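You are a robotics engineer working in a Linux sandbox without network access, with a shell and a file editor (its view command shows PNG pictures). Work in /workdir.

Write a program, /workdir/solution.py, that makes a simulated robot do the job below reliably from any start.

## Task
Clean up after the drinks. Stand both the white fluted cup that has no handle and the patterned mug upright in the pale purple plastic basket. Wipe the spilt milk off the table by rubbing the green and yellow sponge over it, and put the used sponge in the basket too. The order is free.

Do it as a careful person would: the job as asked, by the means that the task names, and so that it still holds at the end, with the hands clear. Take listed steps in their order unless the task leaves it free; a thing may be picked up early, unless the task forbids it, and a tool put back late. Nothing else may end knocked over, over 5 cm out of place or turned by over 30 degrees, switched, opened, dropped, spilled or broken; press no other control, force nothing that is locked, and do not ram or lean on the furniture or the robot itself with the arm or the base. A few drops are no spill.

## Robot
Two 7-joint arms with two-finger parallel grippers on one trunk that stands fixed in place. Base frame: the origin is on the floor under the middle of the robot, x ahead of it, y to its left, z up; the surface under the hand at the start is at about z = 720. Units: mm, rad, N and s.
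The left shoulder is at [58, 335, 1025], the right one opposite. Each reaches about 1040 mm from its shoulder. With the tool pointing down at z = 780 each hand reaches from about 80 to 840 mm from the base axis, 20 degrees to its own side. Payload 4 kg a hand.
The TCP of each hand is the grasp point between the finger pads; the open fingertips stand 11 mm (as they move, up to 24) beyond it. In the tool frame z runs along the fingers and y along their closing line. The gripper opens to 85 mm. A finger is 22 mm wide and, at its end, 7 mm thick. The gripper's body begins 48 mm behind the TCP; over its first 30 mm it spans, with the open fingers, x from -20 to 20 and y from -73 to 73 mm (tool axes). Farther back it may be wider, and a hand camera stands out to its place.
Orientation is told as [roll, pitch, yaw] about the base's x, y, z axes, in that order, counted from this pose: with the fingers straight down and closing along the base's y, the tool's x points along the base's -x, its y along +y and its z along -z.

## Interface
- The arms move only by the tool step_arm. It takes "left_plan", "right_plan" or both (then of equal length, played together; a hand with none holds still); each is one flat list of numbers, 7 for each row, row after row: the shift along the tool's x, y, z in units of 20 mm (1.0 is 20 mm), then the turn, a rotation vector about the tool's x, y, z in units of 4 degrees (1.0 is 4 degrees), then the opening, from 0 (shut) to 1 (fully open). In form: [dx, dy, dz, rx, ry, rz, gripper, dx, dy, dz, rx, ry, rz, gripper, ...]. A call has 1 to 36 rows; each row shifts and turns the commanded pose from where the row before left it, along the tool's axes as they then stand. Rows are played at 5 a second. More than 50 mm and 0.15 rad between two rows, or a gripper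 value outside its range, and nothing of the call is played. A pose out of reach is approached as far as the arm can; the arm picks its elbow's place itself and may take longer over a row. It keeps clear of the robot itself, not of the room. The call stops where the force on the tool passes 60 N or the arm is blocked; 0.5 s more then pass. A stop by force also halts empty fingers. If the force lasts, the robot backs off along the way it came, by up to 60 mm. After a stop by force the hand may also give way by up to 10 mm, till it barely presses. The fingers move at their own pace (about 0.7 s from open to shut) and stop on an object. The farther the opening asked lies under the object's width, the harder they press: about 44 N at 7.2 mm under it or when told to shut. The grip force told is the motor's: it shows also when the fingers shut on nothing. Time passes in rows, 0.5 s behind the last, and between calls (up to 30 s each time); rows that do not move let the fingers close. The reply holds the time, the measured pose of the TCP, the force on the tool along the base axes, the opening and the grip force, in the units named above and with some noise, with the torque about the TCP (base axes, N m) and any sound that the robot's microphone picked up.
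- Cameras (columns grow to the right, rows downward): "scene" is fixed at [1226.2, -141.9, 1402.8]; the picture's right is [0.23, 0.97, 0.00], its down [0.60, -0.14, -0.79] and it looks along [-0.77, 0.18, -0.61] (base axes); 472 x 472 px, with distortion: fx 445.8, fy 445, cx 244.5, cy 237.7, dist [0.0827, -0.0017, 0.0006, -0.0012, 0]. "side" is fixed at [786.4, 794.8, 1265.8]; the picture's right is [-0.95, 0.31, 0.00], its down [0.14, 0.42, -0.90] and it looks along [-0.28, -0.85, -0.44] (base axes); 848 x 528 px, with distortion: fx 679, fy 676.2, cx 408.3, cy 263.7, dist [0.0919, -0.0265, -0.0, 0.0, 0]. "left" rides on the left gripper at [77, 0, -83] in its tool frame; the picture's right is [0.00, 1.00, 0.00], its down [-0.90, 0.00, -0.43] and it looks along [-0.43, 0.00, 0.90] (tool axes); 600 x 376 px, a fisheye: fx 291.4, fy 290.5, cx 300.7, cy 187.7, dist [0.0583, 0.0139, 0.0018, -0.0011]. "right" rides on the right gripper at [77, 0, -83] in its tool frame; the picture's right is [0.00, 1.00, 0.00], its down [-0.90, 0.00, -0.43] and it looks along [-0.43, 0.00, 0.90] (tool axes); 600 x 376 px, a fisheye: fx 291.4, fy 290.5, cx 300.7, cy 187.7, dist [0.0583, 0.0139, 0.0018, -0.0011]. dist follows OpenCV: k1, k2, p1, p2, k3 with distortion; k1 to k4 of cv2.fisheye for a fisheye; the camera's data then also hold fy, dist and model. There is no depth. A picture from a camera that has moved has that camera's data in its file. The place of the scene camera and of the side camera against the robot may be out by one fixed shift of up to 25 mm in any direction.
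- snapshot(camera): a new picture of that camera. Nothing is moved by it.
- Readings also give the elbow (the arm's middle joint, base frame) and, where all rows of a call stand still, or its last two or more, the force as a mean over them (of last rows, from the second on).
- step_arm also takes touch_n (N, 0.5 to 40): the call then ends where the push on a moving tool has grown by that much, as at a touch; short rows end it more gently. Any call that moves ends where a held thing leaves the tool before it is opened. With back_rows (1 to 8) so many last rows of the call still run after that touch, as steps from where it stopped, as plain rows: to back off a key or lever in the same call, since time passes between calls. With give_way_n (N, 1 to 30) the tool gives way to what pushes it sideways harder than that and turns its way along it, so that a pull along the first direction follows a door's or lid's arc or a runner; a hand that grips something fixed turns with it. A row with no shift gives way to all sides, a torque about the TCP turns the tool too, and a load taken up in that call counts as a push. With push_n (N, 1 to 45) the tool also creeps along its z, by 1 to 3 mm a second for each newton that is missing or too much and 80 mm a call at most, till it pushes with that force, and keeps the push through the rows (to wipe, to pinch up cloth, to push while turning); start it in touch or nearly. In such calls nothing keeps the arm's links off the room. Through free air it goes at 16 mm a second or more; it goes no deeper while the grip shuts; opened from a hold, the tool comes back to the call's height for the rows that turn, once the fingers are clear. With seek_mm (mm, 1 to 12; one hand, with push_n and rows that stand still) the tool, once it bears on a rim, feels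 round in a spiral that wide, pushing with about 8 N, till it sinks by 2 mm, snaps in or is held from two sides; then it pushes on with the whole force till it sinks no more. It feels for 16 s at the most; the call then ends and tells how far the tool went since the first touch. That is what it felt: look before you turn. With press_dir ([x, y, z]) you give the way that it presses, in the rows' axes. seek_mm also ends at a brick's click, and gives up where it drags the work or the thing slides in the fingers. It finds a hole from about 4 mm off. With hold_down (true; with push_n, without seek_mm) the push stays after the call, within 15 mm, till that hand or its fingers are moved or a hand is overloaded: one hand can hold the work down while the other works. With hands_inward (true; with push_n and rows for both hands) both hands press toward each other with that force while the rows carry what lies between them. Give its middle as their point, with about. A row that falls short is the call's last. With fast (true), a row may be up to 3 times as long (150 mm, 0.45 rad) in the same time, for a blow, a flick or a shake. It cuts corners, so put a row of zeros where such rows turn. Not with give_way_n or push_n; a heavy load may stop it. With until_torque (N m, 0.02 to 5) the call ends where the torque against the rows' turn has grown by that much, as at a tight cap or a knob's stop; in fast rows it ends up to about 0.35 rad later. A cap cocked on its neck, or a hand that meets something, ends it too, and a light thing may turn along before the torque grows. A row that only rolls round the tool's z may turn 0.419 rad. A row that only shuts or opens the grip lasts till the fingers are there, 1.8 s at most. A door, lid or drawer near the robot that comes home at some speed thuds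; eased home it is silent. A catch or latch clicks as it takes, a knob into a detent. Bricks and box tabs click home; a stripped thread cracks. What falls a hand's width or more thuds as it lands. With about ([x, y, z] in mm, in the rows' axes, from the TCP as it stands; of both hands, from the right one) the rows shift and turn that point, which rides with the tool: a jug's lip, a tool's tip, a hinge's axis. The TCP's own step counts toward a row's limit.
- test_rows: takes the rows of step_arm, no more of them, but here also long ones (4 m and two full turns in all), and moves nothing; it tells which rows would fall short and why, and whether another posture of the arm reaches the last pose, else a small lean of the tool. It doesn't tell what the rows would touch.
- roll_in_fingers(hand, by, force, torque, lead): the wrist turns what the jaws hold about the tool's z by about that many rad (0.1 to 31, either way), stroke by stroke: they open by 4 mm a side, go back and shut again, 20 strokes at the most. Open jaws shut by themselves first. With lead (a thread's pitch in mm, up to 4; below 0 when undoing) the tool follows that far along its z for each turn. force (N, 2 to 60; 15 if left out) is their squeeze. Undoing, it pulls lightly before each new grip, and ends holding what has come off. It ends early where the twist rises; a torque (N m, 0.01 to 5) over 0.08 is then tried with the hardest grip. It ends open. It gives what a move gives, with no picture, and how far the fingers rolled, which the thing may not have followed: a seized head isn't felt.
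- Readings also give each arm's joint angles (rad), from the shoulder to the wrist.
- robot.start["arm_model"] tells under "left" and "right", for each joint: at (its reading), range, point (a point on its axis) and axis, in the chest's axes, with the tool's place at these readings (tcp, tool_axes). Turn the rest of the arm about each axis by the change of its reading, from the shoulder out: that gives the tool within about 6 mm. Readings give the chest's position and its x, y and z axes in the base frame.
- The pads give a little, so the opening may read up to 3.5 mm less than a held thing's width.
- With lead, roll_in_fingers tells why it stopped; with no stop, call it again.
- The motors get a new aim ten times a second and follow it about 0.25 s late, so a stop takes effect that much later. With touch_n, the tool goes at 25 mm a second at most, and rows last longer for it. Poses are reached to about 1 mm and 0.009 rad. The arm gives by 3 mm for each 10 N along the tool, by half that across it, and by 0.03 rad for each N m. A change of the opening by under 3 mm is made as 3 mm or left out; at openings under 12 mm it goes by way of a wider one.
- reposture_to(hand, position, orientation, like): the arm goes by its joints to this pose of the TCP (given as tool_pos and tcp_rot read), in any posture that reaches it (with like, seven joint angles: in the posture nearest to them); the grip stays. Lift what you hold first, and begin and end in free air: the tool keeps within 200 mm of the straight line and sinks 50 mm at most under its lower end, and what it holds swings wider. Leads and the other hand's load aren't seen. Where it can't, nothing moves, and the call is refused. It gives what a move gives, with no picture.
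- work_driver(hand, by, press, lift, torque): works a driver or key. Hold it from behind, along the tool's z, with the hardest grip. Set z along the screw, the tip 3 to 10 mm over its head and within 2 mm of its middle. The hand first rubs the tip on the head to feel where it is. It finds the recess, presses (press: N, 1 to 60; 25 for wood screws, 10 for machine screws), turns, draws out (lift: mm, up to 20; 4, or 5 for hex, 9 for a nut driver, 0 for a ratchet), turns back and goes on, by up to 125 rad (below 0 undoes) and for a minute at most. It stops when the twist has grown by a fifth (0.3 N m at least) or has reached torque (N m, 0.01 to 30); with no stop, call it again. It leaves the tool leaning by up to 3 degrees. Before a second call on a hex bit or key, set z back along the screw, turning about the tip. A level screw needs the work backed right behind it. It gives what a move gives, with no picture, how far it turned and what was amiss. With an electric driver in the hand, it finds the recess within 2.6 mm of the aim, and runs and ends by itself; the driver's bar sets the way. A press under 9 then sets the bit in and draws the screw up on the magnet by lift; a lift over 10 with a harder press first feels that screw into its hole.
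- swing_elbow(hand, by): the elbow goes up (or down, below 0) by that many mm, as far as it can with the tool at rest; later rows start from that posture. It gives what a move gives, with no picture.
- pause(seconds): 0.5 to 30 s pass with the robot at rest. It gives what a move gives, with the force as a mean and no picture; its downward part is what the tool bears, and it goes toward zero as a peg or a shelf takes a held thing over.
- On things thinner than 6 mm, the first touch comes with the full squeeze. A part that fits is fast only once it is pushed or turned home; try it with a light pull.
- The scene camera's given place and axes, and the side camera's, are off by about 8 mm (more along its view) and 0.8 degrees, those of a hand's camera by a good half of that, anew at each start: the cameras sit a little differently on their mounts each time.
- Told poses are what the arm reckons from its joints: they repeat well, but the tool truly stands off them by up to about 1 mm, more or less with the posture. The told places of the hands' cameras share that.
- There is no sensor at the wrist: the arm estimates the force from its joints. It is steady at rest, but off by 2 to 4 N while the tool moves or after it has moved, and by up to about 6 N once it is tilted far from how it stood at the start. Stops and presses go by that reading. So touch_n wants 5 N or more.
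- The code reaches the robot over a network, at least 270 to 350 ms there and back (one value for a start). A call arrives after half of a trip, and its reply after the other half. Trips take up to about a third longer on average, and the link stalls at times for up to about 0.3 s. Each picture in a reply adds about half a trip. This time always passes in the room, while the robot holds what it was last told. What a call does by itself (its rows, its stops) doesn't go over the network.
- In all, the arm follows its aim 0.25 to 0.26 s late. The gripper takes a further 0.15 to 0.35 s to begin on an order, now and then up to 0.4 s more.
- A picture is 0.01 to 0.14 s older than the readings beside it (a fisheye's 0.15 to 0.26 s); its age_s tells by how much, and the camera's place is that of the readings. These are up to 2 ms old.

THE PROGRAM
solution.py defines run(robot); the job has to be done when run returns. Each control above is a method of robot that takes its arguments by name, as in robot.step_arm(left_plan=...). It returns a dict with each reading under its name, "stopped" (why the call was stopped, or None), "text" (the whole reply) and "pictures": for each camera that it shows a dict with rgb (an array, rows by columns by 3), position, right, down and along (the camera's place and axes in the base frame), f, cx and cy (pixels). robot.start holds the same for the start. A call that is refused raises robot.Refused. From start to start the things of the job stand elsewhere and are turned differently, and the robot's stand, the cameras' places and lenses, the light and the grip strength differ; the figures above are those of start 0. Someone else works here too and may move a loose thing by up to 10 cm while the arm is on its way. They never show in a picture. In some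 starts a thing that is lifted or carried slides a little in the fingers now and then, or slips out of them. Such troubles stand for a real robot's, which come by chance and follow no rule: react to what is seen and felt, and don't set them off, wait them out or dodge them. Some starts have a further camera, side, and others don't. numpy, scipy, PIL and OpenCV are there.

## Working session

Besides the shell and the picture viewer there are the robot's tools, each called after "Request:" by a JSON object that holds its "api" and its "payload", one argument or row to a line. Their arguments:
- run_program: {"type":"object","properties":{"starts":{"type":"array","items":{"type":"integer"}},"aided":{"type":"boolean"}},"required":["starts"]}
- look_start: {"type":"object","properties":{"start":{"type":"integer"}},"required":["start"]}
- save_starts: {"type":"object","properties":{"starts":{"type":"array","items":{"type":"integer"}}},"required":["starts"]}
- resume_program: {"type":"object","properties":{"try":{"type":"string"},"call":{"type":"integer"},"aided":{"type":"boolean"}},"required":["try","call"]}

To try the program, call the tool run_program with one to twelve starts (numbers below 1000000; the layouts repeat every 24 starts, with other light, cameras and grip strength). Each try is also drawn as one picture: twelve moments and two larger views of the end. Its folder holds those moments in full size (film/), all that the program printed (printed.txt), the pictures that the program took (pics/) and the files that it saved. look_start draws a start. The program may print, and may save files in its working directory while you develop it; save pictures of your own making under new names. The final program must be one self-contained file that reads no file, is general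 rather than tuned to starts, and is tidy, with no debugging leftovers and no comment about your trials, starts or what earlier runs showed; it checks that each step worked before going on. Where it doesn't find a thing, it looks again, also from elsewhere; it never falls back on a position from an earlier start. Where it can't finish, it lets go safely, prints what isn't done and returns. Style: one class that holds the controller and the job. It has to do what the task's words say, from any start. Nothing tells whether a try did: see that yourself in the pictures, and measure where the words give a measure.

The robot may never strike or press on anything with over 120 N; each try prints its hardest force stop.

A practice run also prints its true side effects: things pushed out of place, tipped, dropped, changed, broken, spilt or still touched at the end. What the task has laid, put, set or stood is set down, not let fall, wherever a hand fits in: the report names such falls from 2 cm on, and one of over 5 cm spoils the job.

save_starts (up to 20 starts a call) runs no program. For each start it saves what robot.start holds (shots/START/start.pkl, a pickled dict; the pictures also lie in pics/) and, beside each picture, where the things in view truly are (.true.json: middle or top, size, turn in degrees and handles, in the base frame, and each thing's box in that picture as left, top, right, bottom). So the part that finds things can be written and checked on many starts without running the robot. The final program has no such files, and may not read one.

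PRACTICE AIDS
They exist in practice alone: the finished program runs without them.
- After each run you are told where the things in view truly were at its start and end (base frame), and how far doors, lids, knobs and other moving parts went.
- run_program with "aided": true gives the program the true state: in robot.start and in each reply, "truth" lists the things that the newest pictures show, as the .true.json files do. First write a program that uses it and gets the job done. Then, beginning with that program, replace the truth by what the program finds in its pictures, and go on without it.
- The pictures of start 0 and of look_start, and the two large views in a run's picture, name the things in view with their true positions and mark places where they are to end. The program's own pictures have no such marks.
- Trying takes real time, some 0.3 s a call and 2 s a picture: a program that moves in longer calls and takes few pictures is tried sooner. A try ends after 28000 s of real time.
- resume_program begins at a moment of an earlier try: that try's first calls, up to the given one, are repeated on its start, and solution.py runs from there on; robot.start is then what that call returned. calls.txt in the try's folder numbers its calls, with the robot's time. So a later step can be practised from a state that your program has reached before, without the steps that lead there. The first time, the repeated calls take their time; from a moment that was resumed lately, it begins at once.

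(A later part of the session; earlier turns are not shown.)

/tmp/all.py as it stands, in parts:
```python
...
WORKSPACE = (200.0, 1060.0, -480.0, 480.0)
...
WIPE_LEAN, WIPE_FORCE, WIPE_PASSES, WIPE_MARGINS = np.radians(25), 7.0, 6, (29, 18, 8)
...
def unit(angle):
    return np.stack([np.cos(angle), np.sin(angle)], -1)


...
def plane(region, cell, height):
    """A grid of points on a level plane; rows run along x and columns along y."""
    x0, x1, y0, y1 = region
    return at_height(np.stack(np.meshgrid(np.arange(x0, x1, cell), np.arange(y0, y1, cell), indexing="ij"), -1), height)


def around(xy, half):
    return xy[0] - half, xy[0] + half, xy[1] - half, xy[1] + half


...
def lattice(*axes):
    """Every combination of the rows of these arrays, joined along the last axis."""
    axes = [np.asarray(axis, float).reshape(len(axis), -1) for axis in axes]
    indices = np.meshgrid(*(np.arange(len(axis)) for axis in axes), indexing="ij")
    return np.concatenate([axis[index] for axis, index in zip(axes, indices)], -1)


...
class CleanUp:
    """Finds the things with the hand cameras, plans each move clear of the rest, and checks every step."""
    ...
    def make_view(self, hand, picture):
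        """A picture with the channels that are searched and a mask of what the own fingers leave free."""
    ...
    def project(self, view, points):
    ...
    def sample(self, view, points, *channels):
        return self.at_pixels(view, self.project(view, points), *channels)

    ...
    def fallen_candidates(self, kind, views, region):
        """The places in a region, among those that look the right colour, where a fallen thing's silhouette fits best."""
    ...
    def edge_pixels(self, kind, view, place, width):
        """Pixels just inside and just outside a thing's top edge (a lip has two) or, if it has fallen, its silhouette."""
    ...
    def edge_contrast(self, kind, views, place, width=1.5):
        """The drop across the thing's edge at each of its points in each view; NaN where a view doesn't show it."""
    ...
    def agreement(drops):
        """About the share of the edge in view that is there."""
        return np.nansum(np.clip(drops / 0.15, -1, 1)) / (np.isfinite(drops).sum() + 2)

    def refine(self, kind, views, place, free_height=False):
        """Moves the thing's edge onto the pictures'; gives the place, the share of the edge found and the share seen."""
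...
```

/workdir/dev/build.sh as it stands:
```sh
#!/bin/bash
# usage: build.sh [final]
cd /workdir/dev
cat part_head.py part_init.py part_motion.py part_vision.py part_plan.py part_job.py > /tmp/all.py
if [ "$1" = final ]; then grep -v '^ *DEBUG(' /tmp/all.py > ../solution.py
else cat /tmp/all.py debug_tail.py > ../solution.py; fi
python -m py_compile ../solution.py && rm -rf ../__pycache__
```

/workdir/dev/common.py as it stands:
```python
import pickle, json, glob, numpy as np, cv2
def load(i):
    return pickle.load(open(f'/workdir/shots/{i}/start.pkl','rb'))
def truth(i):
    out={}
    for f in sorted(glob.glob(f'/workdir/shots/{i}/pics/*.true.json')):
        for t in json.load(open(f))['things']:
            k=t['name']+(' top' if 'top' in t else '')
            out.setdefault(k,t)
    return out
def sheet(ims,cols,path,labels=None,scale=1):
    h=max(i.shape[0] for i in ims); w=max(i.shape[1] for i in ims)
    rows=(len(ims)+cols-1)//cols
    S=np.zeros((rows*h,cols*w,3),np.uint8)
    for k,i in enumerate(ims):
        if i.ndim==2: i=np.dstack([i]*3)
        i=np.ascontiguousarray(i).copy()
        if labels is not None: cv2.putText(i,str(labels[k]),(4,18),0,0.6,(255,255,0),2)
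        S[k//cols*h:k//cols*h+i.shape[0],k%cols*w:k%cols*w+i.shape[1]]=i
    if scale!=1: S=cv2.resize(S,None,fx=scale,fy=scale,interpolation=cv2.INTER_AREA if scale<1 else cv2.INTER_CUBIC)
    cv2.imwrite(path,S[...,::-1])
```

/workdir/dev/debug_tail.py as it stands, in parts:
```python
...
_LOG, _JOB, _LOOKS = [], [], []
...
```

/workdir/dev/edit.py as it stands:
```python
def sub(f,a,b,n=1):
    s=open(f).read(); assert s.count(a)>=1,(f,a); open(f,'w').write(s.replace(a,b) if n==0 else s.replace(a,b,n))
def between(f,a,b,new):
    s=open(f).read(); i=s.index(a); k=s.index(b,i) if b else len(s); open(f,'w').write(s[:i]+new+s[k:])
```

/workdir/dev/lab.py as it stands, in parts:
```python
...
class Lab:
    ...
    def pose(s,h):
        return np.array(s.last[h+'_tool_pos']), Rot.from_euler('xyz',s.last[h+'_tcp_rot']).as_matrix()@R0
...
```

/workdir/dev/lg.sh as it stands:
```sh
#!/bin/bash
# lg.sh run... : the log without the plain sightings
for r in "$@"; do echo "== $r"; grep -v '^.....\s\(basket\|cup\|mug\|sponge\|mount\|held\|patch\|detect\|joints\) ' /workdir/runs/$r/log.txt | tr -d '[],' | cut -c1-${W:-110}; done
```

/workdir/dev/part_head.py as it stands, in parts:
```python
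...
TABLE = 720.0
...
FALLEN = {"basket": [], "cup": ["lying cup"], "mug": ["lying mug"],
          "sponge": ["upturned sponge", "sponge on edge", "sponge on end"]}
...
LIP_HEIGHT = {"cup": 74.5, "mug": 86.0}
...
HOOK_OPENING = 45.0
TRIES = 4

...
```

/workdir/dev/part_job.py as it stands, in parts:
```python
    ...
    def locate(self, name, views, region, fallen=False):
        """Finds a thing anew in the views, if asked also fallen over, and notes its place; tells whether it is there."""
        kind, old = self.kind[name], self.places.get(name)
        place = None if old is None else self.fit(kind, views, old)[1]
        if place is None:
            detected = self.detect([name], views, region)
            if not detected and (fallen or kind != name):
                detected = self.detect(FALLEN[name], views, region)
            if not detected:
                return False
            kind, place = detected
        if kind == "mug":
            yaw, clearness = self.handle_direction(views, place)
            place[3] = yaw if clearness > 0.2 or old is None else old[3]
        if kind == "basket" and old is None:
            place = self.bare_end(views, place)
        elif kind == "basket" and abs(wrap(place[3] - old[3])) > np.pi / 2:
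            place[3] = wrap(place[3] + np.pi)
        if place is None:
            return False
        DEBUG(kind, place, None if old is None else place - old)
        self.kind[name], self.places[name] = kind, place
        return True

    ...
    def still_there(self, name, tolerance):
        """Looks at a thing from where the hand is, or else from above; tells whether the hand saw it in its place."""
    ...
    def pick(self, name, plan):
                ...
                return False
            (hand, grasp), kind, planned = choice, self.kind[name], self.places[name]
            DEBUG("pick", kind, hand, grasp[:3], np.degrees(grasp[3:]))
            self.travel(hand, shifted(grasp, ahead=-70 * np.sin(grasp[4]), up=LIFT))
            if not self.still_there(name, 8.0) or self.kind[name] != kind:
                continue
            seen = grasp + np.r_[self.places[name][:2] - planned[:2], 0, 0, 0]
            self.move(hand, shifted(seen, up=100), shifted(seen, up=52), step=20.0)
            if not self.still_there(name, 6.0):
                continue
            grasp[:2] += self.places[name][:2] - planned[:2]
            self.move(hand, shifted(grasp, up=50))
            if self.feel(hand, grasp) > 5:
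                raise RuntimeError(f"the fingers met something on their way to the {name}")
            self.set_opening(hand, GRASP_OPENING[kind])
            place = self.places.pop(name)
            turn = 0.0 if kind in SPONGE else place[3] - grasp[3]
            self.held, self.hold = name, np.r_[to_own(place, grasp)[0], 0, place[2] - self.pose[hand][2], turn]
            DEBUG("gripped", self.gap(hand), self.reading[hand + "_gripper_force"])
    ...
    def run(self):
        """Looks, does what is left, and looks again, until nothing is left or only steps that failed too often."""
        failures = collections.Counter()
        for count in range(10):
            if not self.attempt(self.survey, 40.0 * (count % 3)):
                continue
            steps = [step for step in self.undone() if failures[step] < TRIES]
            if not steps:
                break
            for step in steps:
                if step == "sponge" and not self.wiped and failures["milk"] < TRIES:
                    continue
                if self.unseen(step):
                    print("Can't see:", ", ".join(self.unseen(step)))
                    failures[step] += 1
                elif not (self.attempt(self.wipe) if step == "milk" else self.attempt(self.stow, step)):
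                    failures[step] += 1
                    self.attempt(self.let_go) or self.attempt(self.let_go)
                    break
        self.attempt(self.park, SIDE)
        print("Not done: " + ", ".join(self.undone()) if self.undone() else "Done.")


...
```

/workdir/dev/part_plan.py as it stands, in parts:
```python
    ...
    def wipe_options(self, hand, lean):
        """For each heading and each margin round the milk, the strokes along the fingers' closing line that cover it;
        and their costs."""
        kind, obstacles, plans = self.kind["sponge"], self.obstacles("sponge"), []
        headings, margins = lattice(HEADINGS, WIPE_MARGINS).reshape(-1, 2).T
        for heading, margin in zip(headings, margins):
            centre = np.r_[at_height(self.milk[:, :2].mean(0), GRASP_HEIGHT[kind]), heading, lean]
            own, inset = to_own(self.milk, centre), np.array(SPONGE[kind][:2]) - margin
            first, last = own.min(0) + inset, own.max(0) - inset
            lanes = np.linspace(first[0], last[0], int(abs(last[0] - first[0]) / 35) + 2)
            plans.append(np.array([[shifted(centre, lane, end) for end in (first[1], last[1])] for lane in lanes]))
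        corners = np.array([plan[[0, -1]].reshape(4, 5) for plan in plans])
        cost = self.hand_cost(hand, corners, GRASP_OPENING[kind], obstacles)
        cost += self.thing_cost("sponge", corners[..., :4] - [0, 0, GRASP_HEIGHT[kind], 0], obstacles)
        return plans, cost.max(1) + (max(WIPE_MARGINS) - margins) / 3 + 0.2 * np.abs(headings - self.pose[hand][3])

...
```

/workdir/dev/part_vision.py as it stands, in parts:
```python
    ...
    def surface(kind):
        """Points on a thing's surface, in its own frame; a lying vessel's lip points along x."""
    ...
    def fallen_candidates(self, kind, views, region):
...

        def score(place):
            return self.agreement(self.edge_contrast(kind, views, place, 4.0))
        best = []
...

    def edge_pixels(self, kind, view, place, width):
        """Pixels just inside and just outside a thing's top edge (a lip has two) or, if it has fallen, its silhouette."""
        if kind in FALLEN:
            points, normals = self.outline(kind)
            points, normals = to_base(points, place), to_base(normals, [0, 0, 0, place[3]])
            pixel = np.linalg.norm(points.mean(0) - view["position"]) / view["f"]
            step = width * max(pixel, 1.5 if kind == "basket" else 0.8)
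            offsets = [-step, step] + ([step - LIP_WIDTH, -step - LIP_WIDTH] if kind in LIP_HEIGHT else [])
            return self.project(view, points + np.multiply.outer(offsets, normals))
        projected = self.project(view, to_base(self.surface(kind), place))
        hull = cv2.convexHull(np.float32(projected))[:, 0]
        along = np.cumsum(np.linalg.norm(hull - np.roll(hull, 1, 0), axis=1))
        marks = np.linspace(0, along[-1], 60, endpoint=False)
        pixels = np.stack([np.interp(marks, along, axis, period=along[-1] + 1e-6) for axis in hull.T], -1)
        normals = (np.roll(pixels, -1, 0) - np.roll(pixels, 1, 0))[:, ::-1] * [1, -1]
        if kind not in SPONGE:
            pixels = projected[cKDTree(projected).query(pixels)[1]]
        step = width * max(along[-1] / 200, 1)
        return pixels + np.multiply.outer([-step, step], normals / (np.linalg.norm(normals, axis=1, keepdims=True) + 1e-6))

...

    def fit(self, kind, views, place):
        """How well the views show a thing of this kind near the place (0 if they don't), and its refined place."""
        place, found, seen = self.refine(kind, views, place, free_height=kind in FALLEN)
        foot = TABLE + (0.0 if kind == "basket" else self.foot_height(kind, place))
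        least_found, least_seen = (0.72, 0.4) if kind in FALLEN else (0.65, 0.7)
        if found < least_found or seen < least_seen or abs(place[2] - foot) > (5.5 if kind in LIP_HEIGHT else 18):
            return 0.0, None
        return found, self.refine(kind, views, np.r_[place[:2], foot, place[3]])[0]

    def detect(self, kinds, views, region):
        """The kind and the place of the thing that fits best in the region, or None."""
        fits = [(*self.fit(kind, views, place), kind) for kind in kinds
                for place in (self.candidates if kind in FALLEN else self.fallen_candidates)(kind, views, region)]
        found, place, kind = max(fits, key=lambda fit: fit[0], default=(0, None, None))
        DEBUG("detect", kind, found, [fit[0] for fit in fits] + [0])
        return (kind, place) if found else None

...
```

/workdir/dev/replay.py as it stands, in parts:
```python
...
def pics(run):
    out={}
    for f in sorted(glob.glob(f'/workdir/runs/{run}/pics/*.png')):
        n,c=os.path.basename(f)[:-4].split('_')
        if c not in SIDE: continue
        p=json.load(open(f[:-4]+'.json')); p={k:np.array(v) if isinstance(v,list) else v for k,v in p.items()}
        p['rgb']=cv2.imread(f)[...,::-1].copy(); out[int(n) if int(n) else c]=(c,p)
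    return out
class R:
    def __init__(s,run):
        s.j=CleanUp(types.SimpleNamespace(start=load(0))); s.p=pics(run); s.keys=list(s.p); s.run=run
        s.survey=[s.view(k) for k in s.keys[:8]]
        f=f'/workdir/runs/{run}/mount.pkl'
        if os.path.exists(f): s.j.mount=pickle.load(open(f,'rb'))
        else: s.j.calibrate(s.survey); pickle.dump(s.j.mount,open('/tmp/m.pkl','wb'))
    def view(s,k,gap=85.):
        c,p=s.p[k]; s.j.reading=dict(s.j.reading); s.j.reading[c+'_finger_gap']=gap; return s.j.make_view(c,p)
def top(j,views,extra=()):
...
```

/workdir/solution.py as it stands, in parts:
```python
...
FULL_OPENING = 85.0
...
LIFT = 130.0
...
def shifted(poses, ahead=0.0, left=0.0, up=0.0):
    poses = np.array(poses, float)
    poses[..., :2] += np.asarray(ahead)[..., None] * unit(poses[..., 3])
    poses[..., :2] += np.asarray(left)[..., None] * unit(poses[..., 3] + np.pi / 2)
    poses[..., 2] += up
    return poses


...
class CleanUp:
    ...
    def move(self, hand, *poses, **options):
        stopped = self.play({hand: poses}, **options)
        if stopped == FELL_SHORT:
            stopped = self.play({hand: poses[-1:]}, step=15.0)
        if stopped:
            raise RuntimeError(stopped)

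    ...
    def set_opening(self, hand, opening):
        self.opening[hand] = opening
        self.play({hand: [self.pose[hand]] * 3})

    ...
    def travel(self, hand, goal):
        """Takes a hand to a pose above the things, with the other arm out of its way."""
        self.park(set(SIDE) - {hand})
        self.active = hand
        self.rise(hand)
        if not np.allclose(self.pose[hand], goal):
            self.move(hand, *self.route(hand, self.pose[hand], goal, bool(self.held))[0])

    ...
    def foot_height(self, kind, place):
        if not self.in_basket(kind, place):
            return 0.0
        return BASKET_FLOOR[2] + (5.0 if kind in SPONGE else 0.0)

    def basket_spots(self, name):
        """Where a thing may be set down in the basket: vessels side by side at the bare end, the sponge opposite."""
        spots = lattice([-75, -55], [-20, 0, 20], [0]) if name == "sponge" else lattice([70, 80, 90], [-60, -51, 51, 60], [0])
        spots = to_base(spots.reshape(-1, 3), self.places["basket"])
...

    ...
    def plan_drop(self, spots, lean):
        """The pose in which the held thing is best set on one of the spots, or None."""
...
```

```bash
cd /workdir/dev; grep mount ../runs/008_start18/log.txt; cat > replay2.py <<'E'
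from replay import *
class L:
    """looks of a run, with the state of each"""
    def __init__(s,run):
        s.looks=pickle.load(open(f'/workdir/runs/{run}/looks.pkl','rb')); p=pics(run); keys=[k for k in p if isinstance(k,int)]
        keys=keys[len(keys)-len(s.looks):]; s.keys=keys; s.p=p
        s.j=CleanUp(types.SimpleNamespace(start=load(0))); s.j.mount=pickle.load(open(f'/workdir/runs/{run}/mount.pkl','rb'))
    def view(s,i):
        l=s.looks[i]; c,p=s.p[s.keys[i]]; assert c==l['hand']; j=s.j; j.reading=dict(j.reading); j.reading[c+'_finger_gap']=l['gap']; return j.make_view(c,p)
    def state(s,i):
        l=s.looks[i]; j=s.j; j.places={k:v.copy() for k,v in l['places'].items()}; j.kind=dict(l['kind']); j.milk=l['milk']; j.clutter=l['clutter']; j.active=l['active']; j.pose[l['hand']]=l['pose']; return j
    def at(s,t): return min(range(len(s.looks)),key=lambda i:abs(s.looks[i]['time']-t))
def crop(j,v,kind,place,size=260,z=2,extra=()):
    im=cv2.resize(v['rgb'],None,fx=z,fy=z,interpolation=cv2.INTER_CUBIC)
    im=(im*(0.6+0.4*cv2.resize(v['free'],None,fx=z,fy=z)[...,None])).astype(np.uint8)
    for pl,col in [(place,(255,0,0))]+[(e,(0,255,0)) for e in extra]:
        for p in j.edge_pixels(kind,v,pl,0)[0]: cv2.circle(im,(int(p[0]*z+z/2),int(p[1]*z+z/2)),1,col,-1)
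    c=(j.project(v,place[:3]+[0,0,38])*z).astype(int); h=size//2
    im=cv2.copyMakeBorder(im,h,h,h,h,cv2.BORDER_CONSTANT)
    return im[c[1]:c[1]+size,c[0]:c[0]+size] if 0<c[0]<600*z and 0<c[1]<376*z else None
E
cat > t14.py <<'E'
from replay2 import *
r=L('015_start18'); ims=[];lab=[]; P=np.array([679.3,179.2,720,3.83])
for t in (221.7,225,227.7,231.9,236,239.4,242.9,261.9,272.2,305.9,308.6,313.8,360.4,364.4,371.4):
    i=r.at(t-0.5); j=r.state(i); v=r.view(i); c=crop(j,v,'lying mug',P,300,1.5)
    p,f,s=j.refine('lying mug',[v],P); print(t,i,p[[0,1,3]],round(f,2),round(s,2))
    if c is not None: ims.append(c); lab.append(str(t))
sheet(ims,5,'a.png',lab,1)
E
sed -i 's/cv2.resize(v\[.rgb.\],None,fx=z,fy=z/cv2.resize(v["rgb"],None,fx=z,fy=z/' replay2.py; python t14.py
```

```text
 12.0 mount [0.3, 0.2, 9.2, 0.0, 0.0, -0.0] [0.06, -0.39, -4.96, -0.0, -0.0, 0.0] 
221.7 16 [679.54 179.7    3.85] 0.96 1.0
225 17 [679.84 180.76   3.82] 0.85 1.0
227.7 18 [681.54 178.07   3.98] 0.57 1.0
231.9 19 [678.96 179.96   3.85] 0.88 1.0
236 20 [679.47 178.36   3.84] 0.92 1.0
239.4 21 [679.6  179.68   3.86] 0.91 1.0
242.9 22 [679.18 179.21   3.87] 0.87 1.0
261.9 28 [678.89 180.25   3.81] 0.87 1.0
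272.2 31 [682.58 178.69   3.94] 0.67 1.0
305.9 38 [680.7  180.74   3.84] 0.85 1.0
308.6 39 [680.6  178.86   3.89] 0.57 1.0
313.8 40 [679.07 179.3    3.85] 0.92 1.0
360.4 52 [680.17 177.56   3.85] 0.68 1.0
364.4 53 [680.04 178.1    3.85] 0.91 1.0
371.4 54 [678.87 179.93   3.86] 0.94 1.0
```

View /workdir/dev/a.png

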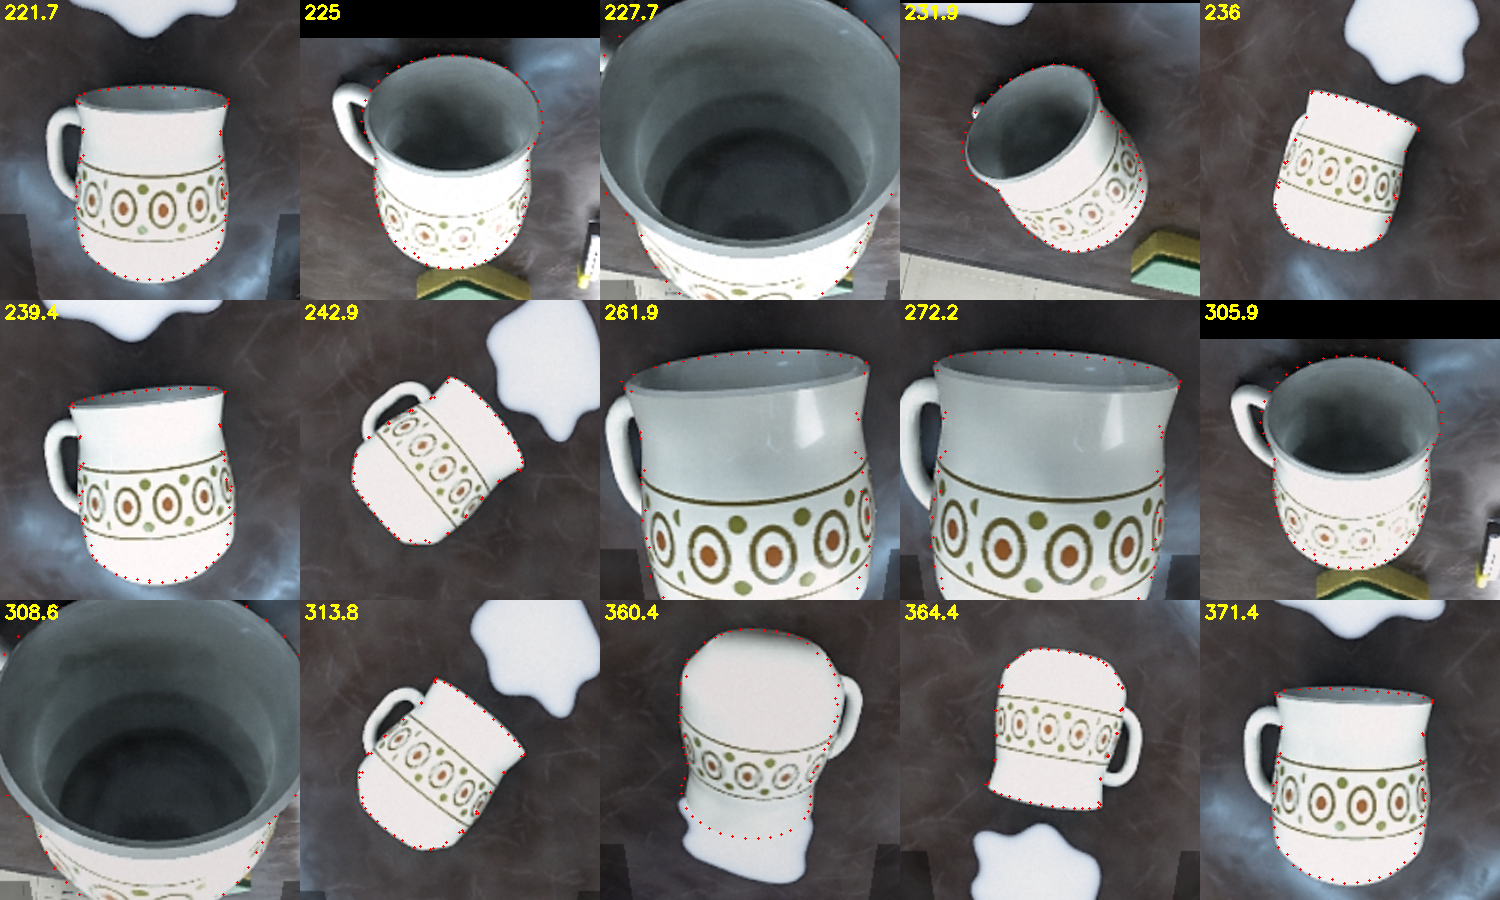

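```bash
cd /workdir/dev; cat > t15.py <<'E'
from replay2 import *
r=L('015_start18'); P=np.array([679.3,179.2,720,3.83]); F=P+[*(-32*unit(P[3])),0,-np.pi]
for i in (16,17,19,20,21,22,38,40,52,53,54,[32,33,34,35,36,37],[46,47,48,49,50,51]):
    vs=[r.view(k) for k in np.atleast_1d(i)]; j=r.j; o=[]
    for Q in (P,F):
        p=j.refine('lying mug',vs,Q)[0]
        o.append([j.agreement(j.edge_contrast('lying mug',vs,p,w)) for w in (0.6,1,1.5)]+[np.nanmean(j.edge_contrast('lying mug',vs,p,w)) for w in (0.6,1.2)])
    print(i,*np.array(o))
E
python t15.py
```

```text
16 [0.79 0.91 0.96 0.35 0.62] [0.45 0.55 0.63 0.18 0.32]
17 [0.72 0.79 0.85 0.48 0.66] [0.52 0.71 0.75 0.35 0.57]
19 [0.88 0.93 0.88 0.5  0.67] [0.56 0.67 0.75 0.27 0.46]
20 [0.85 0.89 0.92 0.53 0.9 ] [0.54 0.68 0.77 0.25 0.52]
21 [0.69 0.91 0.91 0.34 0.65] [0.34 0.45 0.47 0.13 0.26]
22 [0.85 0.85 0.87 0.56 0.91] [0.47 0.61 0.73 0.26 0.49]
38 [0.79 0.83 0.85 0.42 0.6 ] [0.55 0.75 0.77 0.36 0.54]
40 [0.89 0.9  0.92 0.57 0.92] [0.57 0.6  0.66 0.36 0.6 ]
52 [0.63 0.7  0.68 0.31 0.5 ] [0.37 0.49 0.59 0.12 0.27]
53 [0.85 0.89 0.91 0.58 0.95] [0.61 0.61 0.68 0.37 0.61]
54 [0.74 0.9  0.94 0.35 0.63] [0.37 0.47 0.55 0.14 0.27]
[32, 33, 34, 35, 36, 37] [0.84 0.88 0.89 0.39 0.64] [0.41 0.46 0.55 0.19 0.33]
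[46, 47, 48, 49, 50, 51] [0.86 0.91 0.94 0.4  0.69] [0.56 0.62 0.69 0.23 0.42]
```

```bash
cd /workdir/dev; python - <<'E'
from edit import *
between('part_vision.py','''        def score(place):
            return self.agreement(self.edge_contrast(kind, views, place, 4.0))''','    def edge_pixels','''        middle = (self.surface(kind)[:, 0].min() + self.surface(kind)[:, 0].max()) / 2

        def placed(centre):
            return np.r_[centre[:2] - middle * unit(centre[3]), centre[2:]]

        def score(centre):
            return self.agreement(self.edge_contrast(kind, views, placed(centre), 3.5))
        best = []
        for centre in sorted((np.r_[spot, yaw] for spot in spots for yaw in (0, np.pi / 2)), key=score, reverse=True):
            if len(best) < 3 and all(np.hypot(*(centre - other)[:2]) > 30 for other in best):
                best.append(centre)
        shifts = lattice([-9, 0, 9], [-9, 0, 9], [0]).reshape(-1, 3)
        turned = [max(lattice(centre[:3] + shifts, yaws).reshape(-1, 4), key=score)
                  for centre in best for yaws in np.radians(np.arange(0, 360, 18)).reshape(4, -1)]
        return [placed(centre + [0, 0, 0, flip]) for centre in sorted(turned, key=score)[-4:] for flip in (0, np.pi)]

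''')
E
./build.sh; cat > t16.py <<'E'
from replay2 import *
r=L('015_start18')
for i in (16,17,18,19,20,21,22,38,39,40,52,53,54,[0,1,2,3,4,5],[8,9,10,11,12,13],[32,33,34,35,36,37],[46,47,48,49,50,51]):
    vs=[r.view(k) for k in np.atleast_1d(i)]; j=r.state(np.atleast_1d(i)[0]); t=time.time()
    d=j.detect(['lying mug'],vs,WORKSPACE if len(vs)>1 else around([680,180],130.))
    print(i,d and d[1][[0,1,3]],S._LOG[-1][20:],'%.1fs'%(time.time()-t))
E
python t16.py
```

```text
16 [679.4  179.69   3.85] ug 0.96 [0.0, 0.96, 0.0, 0.0, 0.0, 0.0, 0.93, 0.0, 0.0] 0.6s
17 None ug 0.0 [0.0, 0.0, 0.0, 0.0, 0.0, 0.0, 0.0, 0.0, 0.0] 0.5s
18 [634.77 253.35   0.83] ug 0.72 [0.0, 0.0, 0.0, 0.0, 0.71, 0.0, 0.72, 0.71, 0.0] 0.6s
19 [678.8  179.96   3.85] ug 0.87 [0.75, 0.87, 0.0, 0.0, 0.0, 0.0, 0.0, 0.0, 0.0] 0.6s
20 [679.49 178.38   3.84] ug 0.92 [0.0, 0.0, 0.81, 0.92, 0.0, 0.0, 0.92, 0.84, 0.0] 0.7s
21 [679.62 179.7    3.85] ug 0.91 [0.0, 0.0, 0.0, 0.0, 0.0, 0.91, 0.91, 0.0, 0.0] 0.7s
22 [679.24 179.22   3.87] ug 0.87 [0.0, 0.0, 0.0, 0.0, 0.66, 0.87, 0.87, 0.66, 0.0] 0.8s
38 None ug 0.0 [0.0, 0.0, 0.0, 0.0, 0.0, 0.0, 0.0, 0.0, 0.0] 0.7s
39 None ug 0.0 [0.0, 0.0, 0.0, 0.0, 0.0, 0.0, 0.0, 0.0, 0.0] 0.5s
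40 [679.01 179.38   3.84] ug 0.92 [0.0, 0.0, 0.0, 0.0, 0.66, 0.92, 0.92, 0.66, 0.0] 0.6s
52 None ug 0.0 [0.0, 0.0, 0.0, 0.0, 0.0, 0.0, 0.0, 0.0, 0.0] 0.5s
53 [680.01 178.06   3.85] ug 0.91 [0.0, 0.0, 0.0, 0.0, 0.68, 0.91, 0.91, 0.68, 0.0] 0.6s
54 None ug 0.0 [0.0, 0.0, 0.0, 0.0, 0.0, 0.0, 0.0, 0.0, 0.0] 0.5s
[0, 1, 2, 3, 4, 5] [723.51 274.4    5.87] ug 0.93 [0.0, 0.0, 0.0, 0.93, 0.0, 0.0, 0.93, 0.7, 0.0] 5.5s
[8, 9, 10, 11, 12, 13] [754.12 268.31   5.89] ug 0.87 [0.67, 0.87, 0.67, 0.87, 0.0, 0.68, 0.87, 0.66, 0.0] 6.6s
[32, 33, 34, 35, 36, 37] [679.27 178.73   3.85] ug 0.88 [0.0, 0.0, 0.0, 0.0, 0.0, 0.88, 0.88, 0.0, 0.0] 7.1s
[46, 47, 48, 49, 50, 51] [679.57 178.52   3.85] ug 0.93 [0.0, 0.0, 0.0, 0.0, 0.69, 0.93, 0.93, 0.69, 0.0] 5.4s
```

```bash
cd /workdir/dev; cat > t16b.py <<'E'
from replay2 import *
r=L('015_start18')
for i in (17,38,52,54):
    vs=[r.view(i)]; j=r.state(i)
    c=j.fallen_candidates('lying mug',vs,around([680,180],130.))
    print(i,[(p[[0,1,3]].round(1).tolist(),round(j.refine('lying mug',vs,p)[1],2)) for p in c[::2]])
    P=np.array([679.3,179.2,720,3.83]); print([round(j.agreement(j.edge_contrast('lying mug',vs,P+[d,0,0,a],3.5)),2) for d,a in((0,0),(5,0),(-5,0),(0,.16))])
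E
python t16b.py
```

```text
17 [([545.1, 274.8, 4.4], np.float64(0.48)), ([640.0, 306.0, 1.6], np.float64(0.51)), ([550.4, 277.1, 5.3], np.float64(0.49)), ([545.1, 296.2, 1.9], np.float64(0.53))]
[np.float64(0.79), np.float64(0.73), np.float64(0.71), np.float64(0.77)]
38 [([556.0, 280.0, 4.7], np.float64(0.41)), ([545.1, 299.2, 1.9], np.float64(0.46)), ([545.9, 281.2, 1.3], np.float64(0.56)), ([528.1, 256.6, 3.8], np.float64(0.54))]
[np.float64(0.81), np.float64(0.75), np.float64(0.68), np.float64(0.78)]
52 [([619.4, 118.1, 5.3], np.float64(0.37)), ([715.4, 178.1, 5.3], np.float64(0.44)), ([603.0, 140.0, 3.1], np.float64(0.38)), ([625.2, 135.9, 0.3], np.float64(0.32))]
[np.float64(0.69), np.float64(0.64), np.float64(0.72), np.float64(0.67)]
54 [([693.0, 245.0, 3.1], np.float64(0.48)), ([716.1, 223.8, 4.4], np.float64(0.41)), ([716.0, 245.0, 0.0], np.float64(0.41)), ([710.9, 169.8, 5.0], np.float64(0.57))]
[np.float64(0.88), np.float64(0.88), np.float64(0.89), np.float64(0.91)]
```

```bash
cd /workdir/dev; python - <<'E'
from edit import *
sub('part_vision.py','''        for centre in sorted((np.r_[spot, yaw] for spot in spots for yaw in (0, np.pi / 2)), key=score, reverse=True):
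''','''        centres = [np.r_[spot, yaw] for spot in spots for yaw in np.radians([0, 135, 270, 45])]
        for centre in sorted(centres, key=score, reverse=True):
''')
between('part_vision.py','    def fit(self, kind','    def detect(','''    def fit(self, kind, views, place, least=0.72):
        """How well the views show a thing of this kind near the place (0 if they don't), and its refined place."""
        place, found, seen = self.refine(kind, views, place, free_height=kind in FALLEN)
        foot = TABLE + (0.0 if kind == "basket" else self.foot_height(kind, place))
        if found < least or seen < (0.4 if kind in FALLEN else 0.7):
            return 0.0, None
        if abs(place[2] - foot) > (5.5 if kind in LIP_HEIGHT else 18):
            return 0.0, None
        return found, self.refine(kind, views, np.r_[place[:2], foot, place[3]])[0]

''')
sub('part_job.py','''        place = None if old is None else self.fit(kind, views, old)[1]
''','''        place = None
        if old is not None and kind == name:
            place = self.fit(kind, views, old)[1]
        elif old is not None and not fallen:
            place = self.fit(kind, views, old, least=0.55)[1]
''')
sub('part_job.py','''            if not self.still_there(name, 6.0):
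                continue
''','''            if kind == name and not self.still_there(name, 6.0):
                continue
''')
sub('part_head.py','TRIES = 4','TRIES = 6')
sub('part_job.py','for count in range(10):','for count in range(3 * TRIES):')
E
./build.sh; python t16.py | cut -c1-40;  echo "SKIP_WIPE = True" >> ../solution.py
```

```text
16 [679.64 179.78   3.85] ug 0.96 [0.0, 
17 None ug 0.0 [0.0, 0.0, 0.0, 0.0, 0.0,
18 None ug 0.0 [0.0, 0.0, 0.0, 0.0, 0.0,
19 [678.8  179.96   3.85] ug 0.87 [0.75,
20 [679.49 178.38   3.84] ug 0.92 [0.0, 
21 [679.65 179.74   3.86] ug 0.91 [0.0, 
22 [679.14 179.17   3.86] ug 0.88 [0.0, 
38 None ug 0.0 [0.0, 0.0, 0.0, 0.0, 0.0,
39 None ug 0.0 [0.0, 0.0, 0.0, 0.0, 0.0,
40 [679.07 179.25   3.84] ug 0.92 [0.0, 
52 None ug 0.0 [0.0, 0.0, 0.0, 0.0, 0.0,
53 [680.04 178.1    3.85] ug 0.91 [0.0, 
54 [678.92 179.9    3.87] ug 0.94 [0.0, 
[0, 1, 2, 3, 4, 5] [723.51 274.4    5.87
[8, 9, 10, 11, 12, 13] [754.12 268.31   
[32, 33, 34, 35, 36, 37] [679.27 178.73 
[46, 47, 48, 49, 50, 51] [679.49 178.6  
```

Request:
{"api": "resume_program", "payload": {
  "try": "008_start18",
  "call": 55
}}

```text
start 18: the program ran to its end; ended at 293 s after 75 calls; force stops 0; side effects: sponge was laid on the spill, not wiped over it; picture: runs/016_start18/film.png
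truly, at the start (base frame, mm): white fluted cup middle [580.0, 234.0, 757.0], turned 39.0 degrees; plastic basket top [378.0, -50.0, 723.0], turned 4.0 degrees; patterned mug middle [940.0, -112.0, 763.0], turned 135.0 degrees; sponge middle [836.0, 339.0, 736.0]; plastic basket middle [378.0, -50.0, 771.0], turned 4.0 degrees; drinking glass middle [380.0, 400.0, 772.0], turned 90.0 degrees; tiny off-white bottle cap middle [615.0, 350.0, 764.0], turned 90.0 degrees; tiny off-white bottle middle [615.0, 350.0, 744.0], turned 90.0 degrees; large paper tissue middle [373.0, -26.0, 725.0], its own corners [[310.0, 11.0, 727.0], [319.0, -76.0, 726.0], [436.0, -63.0, 725.0], [427.0, 23.0, 724.0]], 100% lying open; zip bag middle [397.0, -2.0, 726.0], its own corners [[303.0, 67.0, 727.0], [315.0, -84.0, 726.0], [485.0, -71.0, 724.0], [473.0, 80.0, 725.0]], 100% lying open; small paper tissue middle [362.0, 17.0, 724.0], its own corners [[315.0, 43.0, 725.0], [323.0, -21.0, 724.0], [409.0, -10.0, 724.0], [400.0, 55.0, 724.0]], 100% lying open; small pink-lidded box lid middle [440.0, 570.0, 761.0], turned 62.0 degrees; steel stapler middle [714.0, 376.0, 729.0], turned 65.0 degrees; steel stapler arm middle [728.0, 370.0, 728.0], turned to -0.0 degrees (shut 0.0, open 13.0); small pink-lidded box middle [440.0, 570.0, 741.0], turned 62.0 degrees
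truly, at the end (base frame, mm): white fluted cup middle [433.0, -118.0, 760.0], turned 35.0 degrees; plastic basket top [378.0, -50.0, 723.0], turned 4.0 degrees; patterned mug middle [345.0, -135.0, 766.0], turned -41.0 degrees; sponge middle [836.0, 339.0, 736.0]; plastic basket middle [378.0, -50.0, 771.0], turned 4.0 degrees; large paper tissue middle [373.0, -26.0, 725.0], its own corners [[310.0, 11.0, 727.0], [319.0, -76.0, 726.0], [436.0, -63.0, 725.0], [427.0, 23.0, 724.0]], 100% lying open; small paper tissue middle [362.0, 17.0, 724.0], its own corners [[315.0, 43.0, 725.0], [323.0, -21.0, 724.0], [409.0, -10.0, 724.0], [400.0, 55.0, 724.0]], 100% lying open; zip bag middle [397.0, -2.0, 726.0], its own corners [[303.0, 67.0, 727.0], [315.0, -84.0, 726.0], [485.0, -71.0, 724.0], [473.0, 80.0, 725.0]], 100% lying open
truly, parts that move: steel stapler arm turns from 0 (shut) to 13 (open) degrees: -0 at the start, -0 to -0 on the way, -0 at the end; table cutlery drawer slides from 0 (shut) to 280 (open) mm: 0 at the start, 0 to 0 on the way, 0 at the end
Trouble: stopped in row 5 (left hand): the held thing left the tool; the commanded pose is now the measured one
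```

```bash
cd /workdir/dev; sed -i 's/basket\\|cup\\|mug/lying mug\\|lying cup\\|basket\\|cup\\|mug/; s/mount\\|held/off\\|mount\\|held/' lg.sh; W=90 ./lg.sh 016_start18
```

```text
== 016_start18
132.1 survey 601.8 103.8 720.5 1347
132.1 pick lying mug left 723.3 274.3 763.0 -23.6 0.0
161.9 gripped 74.4 39.5
163.9 drop mug left 680.0 180.0 763.0 -150.0 0.0
175.2 touch 1.01 74.4 -1.0 0.0 -1.5
178.5 pick lying mug left 680.8 179.8 763.0 -148.1 -45.0
191.2 gripped 76.0 38.8
192.9 TROUBLE stopped in row 5 (left hand): the held thing left the tool; the commanded po
215.9 survey 601.8 103.8 720.5 914
215.9 pick lying mug left 677.6 172.8 763.0 -148.9 -45.0
241.7 gripped 76.0 38.9
243.7 drop mug left 650.0 210.0 779.0 -110.0 45.0
255.6 touch -0.61 75.6 -0.7 1.4 0.7
259.0 pick mug left 648.9 205.2 779.0 -40.0 0.0
272.6 gripped 75.6 39.1
274.7 drop mug left 331.2 -123.9 782.0 -30.0 0.0
280.2 rim 2 0.55 0.98
289.3 touch 4.31 74.0 -0.7 -0.4 0.2
```

Request:
{"api": "resume_program", "payload": {
  "try": "012_start5",
  "call": 36
}}

```text
start 5: the program ran to its end; ended at 132 s after 27 calls; force stops 0; side effects: sponge was laid on the spill, not wiped over it; picture: runs/017_start5/film.png
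truly, at the start (base frame, mm): white fluted cup middle [725.0, 97.0, 757.0], turned 30.0 degrees; plastic basket top [479.0, -161.0, 723.0], turned -1.0 degrees; patterned mug middle [779.0, -194.0, 763.0], turned -16.0 degrees; sponge middle [854.0, 158.0, 736.0]; plastic basket middle [479.0, -161.0, 771.0], turned -1.0 degrees; tiny off-white bottle cap middle [615.0, 350.0, 764.0], turned 90.0 degrees; tiny off-white bottle middle [615.0, 350.0, 744.0], turned 90.0 degrees; drinking glass middle [380.0, 400.0, 772.0], turned 90.0 degrees; large paper tissue middle [476.0, -136.0, 725.0], its own corners [[416.0, -94.0, 727.0], [417.0, -181.0, 726.0], [535.0, -179.0, 725.0], [534.0, -92.0, 724.0]], 100% lying open; small paper tissue middle [468.0, -93.0, 724.0], its own corners [[423.0, -62.0, 725.0], [427.0, -127.0, 724.0], [512.0, -123.0, 724.0], [509.0, -58.0, 724.0]], 100% lying open; zip bag middle [501.0, -113.0, 726.0], its own corners [[414.0, -37.0, 728.0], [413.0, -189.0, 726.0], [584.0, -189.0, 724.0], [584.0, -38.0, 725.0]], 100% lying open; steel stapler middle [714.0, 376.0, 729.0], turned 65.0 degrees; steel stapler arm middle [728.0, 369.0, 728.0], turned to -0.0 degrees (shut 0.0, open 13.0)
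truly, at the end (base frame, mm): white fluted cup middle [530.0, -233.0, 760.0], turned 30.0 degrees; plastic basket top [479.0, -161.0, 723.0], turned -1.0 degrees; patterned mug middle [418.0, -227.0, 766.0], turned 128.0 degrees; sponge middle [854.0, 158.0, 736.0]; plastic basket middle [479.0, -161.0, 771.0], turned -1.0 degrees; large paper tissue middle [476.0, -136.0, 725.0], its own corners [[416.0, -94.0, 727.0], [417.0, -181.0, 726.0], [535.0, -179.0, 725.0], [534.0, -92.0, 724.0]], 100% lying open; zip bag middle [501.0, -113.0, 726.0], its own corners [[414.0, -37.0, 727.0], [413.0, -189.0, 726.0], [584.0, -189.0, 724.0], [584.0, -38.0, 725.0]], 100% lying open; small paper tissue middle [468.0, -93.0, 724.0], its own corners [[423.0, -62.0, 725.0], [427.0, -127.0, 724.0], [512.0, -123.0, 724.0], [509.0, -58.0, 724.0]], 100% lying open; small pink-lidded box lid middle [440.0, 570.0, 761.0], turned 62.0 degrees; drinking glass middle [380.0, 400.0, 772.0], turned 90.0 degrees; small pink-lidded box middle [440.0, 570.0, 741.0], turned 62.0 degrees; black mesh pen cup middle [335.0, 710.0, 769.0], turned 90.0 degrees; small blue stapler arm middle [445.0, 710.0, 741.0], turned to -0.0 degrees (shut 0.0, open 13.0); small blue stapler middle [445.0, 710.0, 730.0], turned 125.0 degrees; sugar box lid middle [335.0, 870.0, 786.0], turned 98.0 degrees
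truly, parts that move: steel stapler arm turns from 0 (shut) to 13 (open) degrees: -0 at the start, -0 to -0 on the way, -0 at the end; small blue stapler arm turns from 0 (shut) to 13 (open) degrees: -0 at the start, -0 to -0 on the way, -0 at the end; kettle lid turns from 0 (shut) to 85 (open) degrees: -0 at the start, -0 to -0 on the way, -0 at the end
```

Request:
{"api": "resume_program", "payload": {
  "try": "014_start22",
  "call": 32
}}

```text
start 22: the program ran to its end; ended at 127 s after 27 calls; force stops 0; side effects: sponge was laid on the spill, not wiped over it; picture: runs/018_start22/film.png
truly, at the start (base frame, mm): white fluted cup middle [636.0, 295.0, 757.0], turned 177.0 degrees; plastic basket top [451.0, -138.0, 723.0], turned -81.0 degrees; patterned mug middle [854.0, -75.0, 763.0], turned 164.0 degrees; sponge middle [887.0, 42.0, 736.0]; plastic basket middle [451.0, -138.0, 771.0], turned -81.0 degrees; zip bag middle [500.0, -153.0, 726.0], its own corners [[561.0, -54.0, 727.0], [411.0, -78.0, 726.0], [438.0, -247.0, 724.0], [588.0, -222.0, 725.0]], 100% lying open; large paper tissue middle [473.0, -131.0, 725.0], its own corners [[505.0, -65.0, 727.0], [420.0, -81.0, 726.0], [442.0, -197.0, 725.0], [527.0, -181.0, 724.0]], 100% lying open; small paper tissue middle [515.0, -117.0, 724.0], its own corners [[538.0, -68.0, 725.0], [475.0, -81.0, 724.0], [492.0, -166.0, 724.0], [556.0, -152.0, 724.0]], 100% lying open; drinking glass middle [380.0, 450.0, 772.0], turned 90.0 degrees; tiny off-white bottle cap middle [615.0, 400.0, 764.0], turned 90.0 degrees; tiny off-white bottle middle [615.0, 400.0, 744.0], turned 90.0 degrees
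truly, at the end (base frame, mm): white fluted cup middle [375.0, -98.0, 760.0], turned -179.0 degrees; plastic basket top [451.0, -138.0, 723.0], turned -81.0 degrees; patterned mug middle [394.0, -184.0, 766.0], turned 67.0 degrees; sponge middle [887.0, 42.0, 736.0]; plastic basket middle [451.0, -138.0, 771.0], turned -81.0 degrees; large paper tissue middle [473.0, -131.0, 725.0], its own corners [[505.0, -65.0, 727.0], [420.0, -81.0, 726.0], [442.0, -197.0, 725.0], [527.0, -181.0, 724.0]], 100% lying open; zip bag middle [500.0, -153.0, 726.0], its own corners [[561.0, -54.0, 727.0], [411.0, -78.0, 726.0], [438.0, -247.0, 724.0], [588.0, -222.0, 725.0]], 100% lying open; small paper tissue middle [515.0, -117.0, 724.0], its own corners [[538.0, -68.0, 725.0], [475.0, -81.0, 724.0], [492.0, -166.0, 724.0], [556.0, -152.0, 724.0]], 100% lying open
truly, parts that move: table cutlery drawer slides from 0 (shut) to 280 (open) mm: 0 at the start, 0 to 0 on the way, 0 at the end; steel stapler arm turns from 0 (shut) to 13 (open) degrees: -0 at the start, -0 to -0 on the way, -0 at the end
```

```bash
cd /workdir/dev; W=90 ./lg.sh 017_start5 018_start22
```

```text
== 017_start5
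 94.3 survey 600.3 101.6 720.5 585
 94.3 pick mug right 777.8 -146.2 779.0 60.0 16.0
115.9 gripped 74.1 25.0
117.9 drop mug right 426.9 -240.4 782.0 100.0 16.0
121.1 rim 1 0.36 0.97
128.4 touch 1.52 74.1 0.7 -2.2 1.6
== 018_start22
 86.4 survey 602.3 152.2 720.5 1574
 86.4 pick mug left 805.7 -42.4 779.0 0.0 30.0
108.1 gripped 75.2 41.1
110.9 drop mug left 389.9 -198.5 782.0 -110.0 30.0
115.9 rim 1 0.48 0.98
123.1 touch 7.4 72.8 -0.4 0.4 -0.8
```

```bash
cd /workdir/dev; python - <<'E'
from edit import *
sub('part_plan.py','(max(WIPE_MARGINS) - margins) / 3','(max(WIPE_MARGINS) - margins) / 6')
E
./build.sh; cat > milkcheck.py <<'E'
from replay2 import *
import warnings; warnings.simplefilter('ignore')
ims=[];lab=[]
for run in sys.argv[1:]:
    r=L(run); m=r.looks[-1]['milk']
    if m is None: continue
    G=plane(around(m.mean(0),100),1.0,0.5); out=[]
    for idx in (range(6),range(len(r.looks)-6,len(r.looks))):
        Ls=[]
        for i in idx:
            g,f=r.j.sample(r.view(i),G,'grey','free'); Ls.append(np.where(f>.99,g,np.nan))
        a=np.nan_to_num(np.nanmedian(Ls,0)); out.append(np.clip(a/np.median(a)*70,0,255).astype(np.uint8))
    ims.append(np.dstack([np.hstack(out)]*3)); lab.append(run[4:])
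sheet(ims,4,'a.png',lab,0.9)
E
python milkcheck.py $(cd ../runs; ls -d 009_*)
```

```text
(no output)
```

View /workdir/dev/a.png

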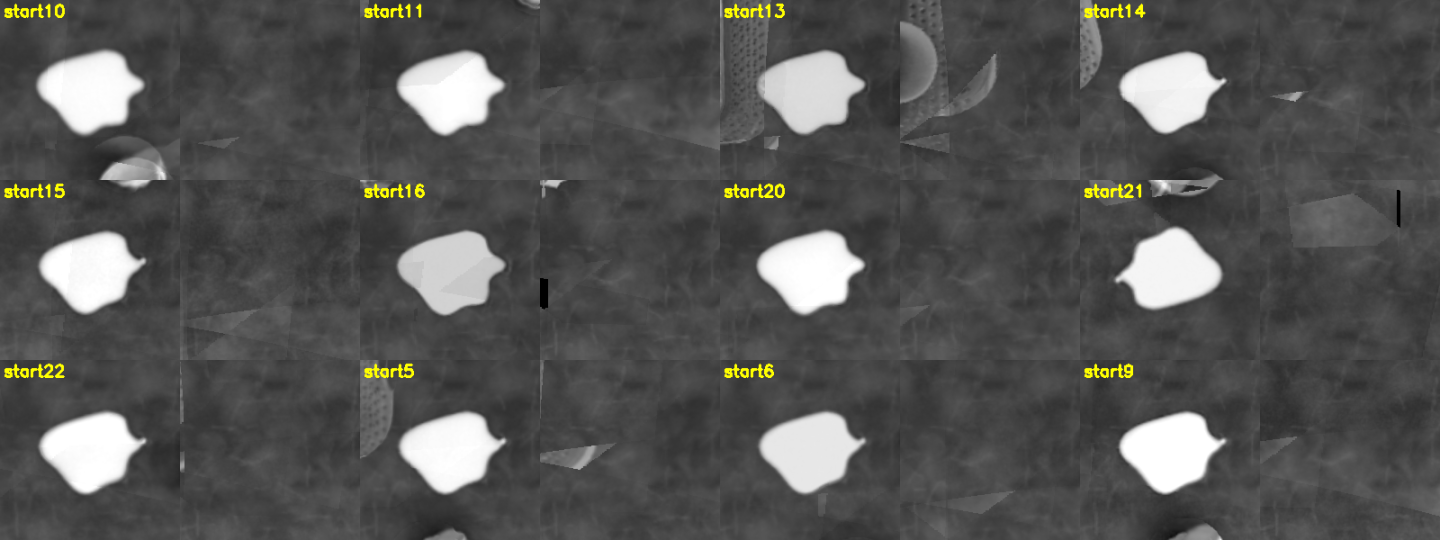

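```bash
cd /workdir/dev; cat > faults.py <<'E'

def _lose(job):
    hand = job.active; was = job.opening[hand]
    job.set_opening(hand, FULL_OPENING)
    job.move(hand, shifted(job.pose[hand], up=60)); job.set_opening(hand, was)
    raise RuntimeError('forced drop')
def topple(lean=62, height=70, ahead=0):
    def fault(job):
        hand = job.active; p = shifted(job.pose[hand], ahead=ahead); p[4] += np.radians(lean)
        job.move(hand, p); p = p.copy(); p[2] = TABLE + height; job.move(hand, p); _lose(job)
    return fault
def into_basket(lean=45, height=125):
    def fault(job):
        hand = job.active; drop = job.plan_drop(job.basket_spots(job.held), job.pose[hand][4])
        p = shifted(drop, up=LIFT); p[:2] = (p[:2] + job.places['basket'][:2]) / 2; job.travel(hand, p)
        p = p.copy(); p[4] += np.radians(lean); job.move(hand, p); p = p.copy(); p[2] = TABLE + height; job.move(hand, p); _lose(job)
    return fault
E
./build.sh; cat faults.py >> ../solution.py; echo "FAULTS.update(cup=topple(), rub=topple(-55, 110))" >> ../solution.py
```

```text
(no output)
```

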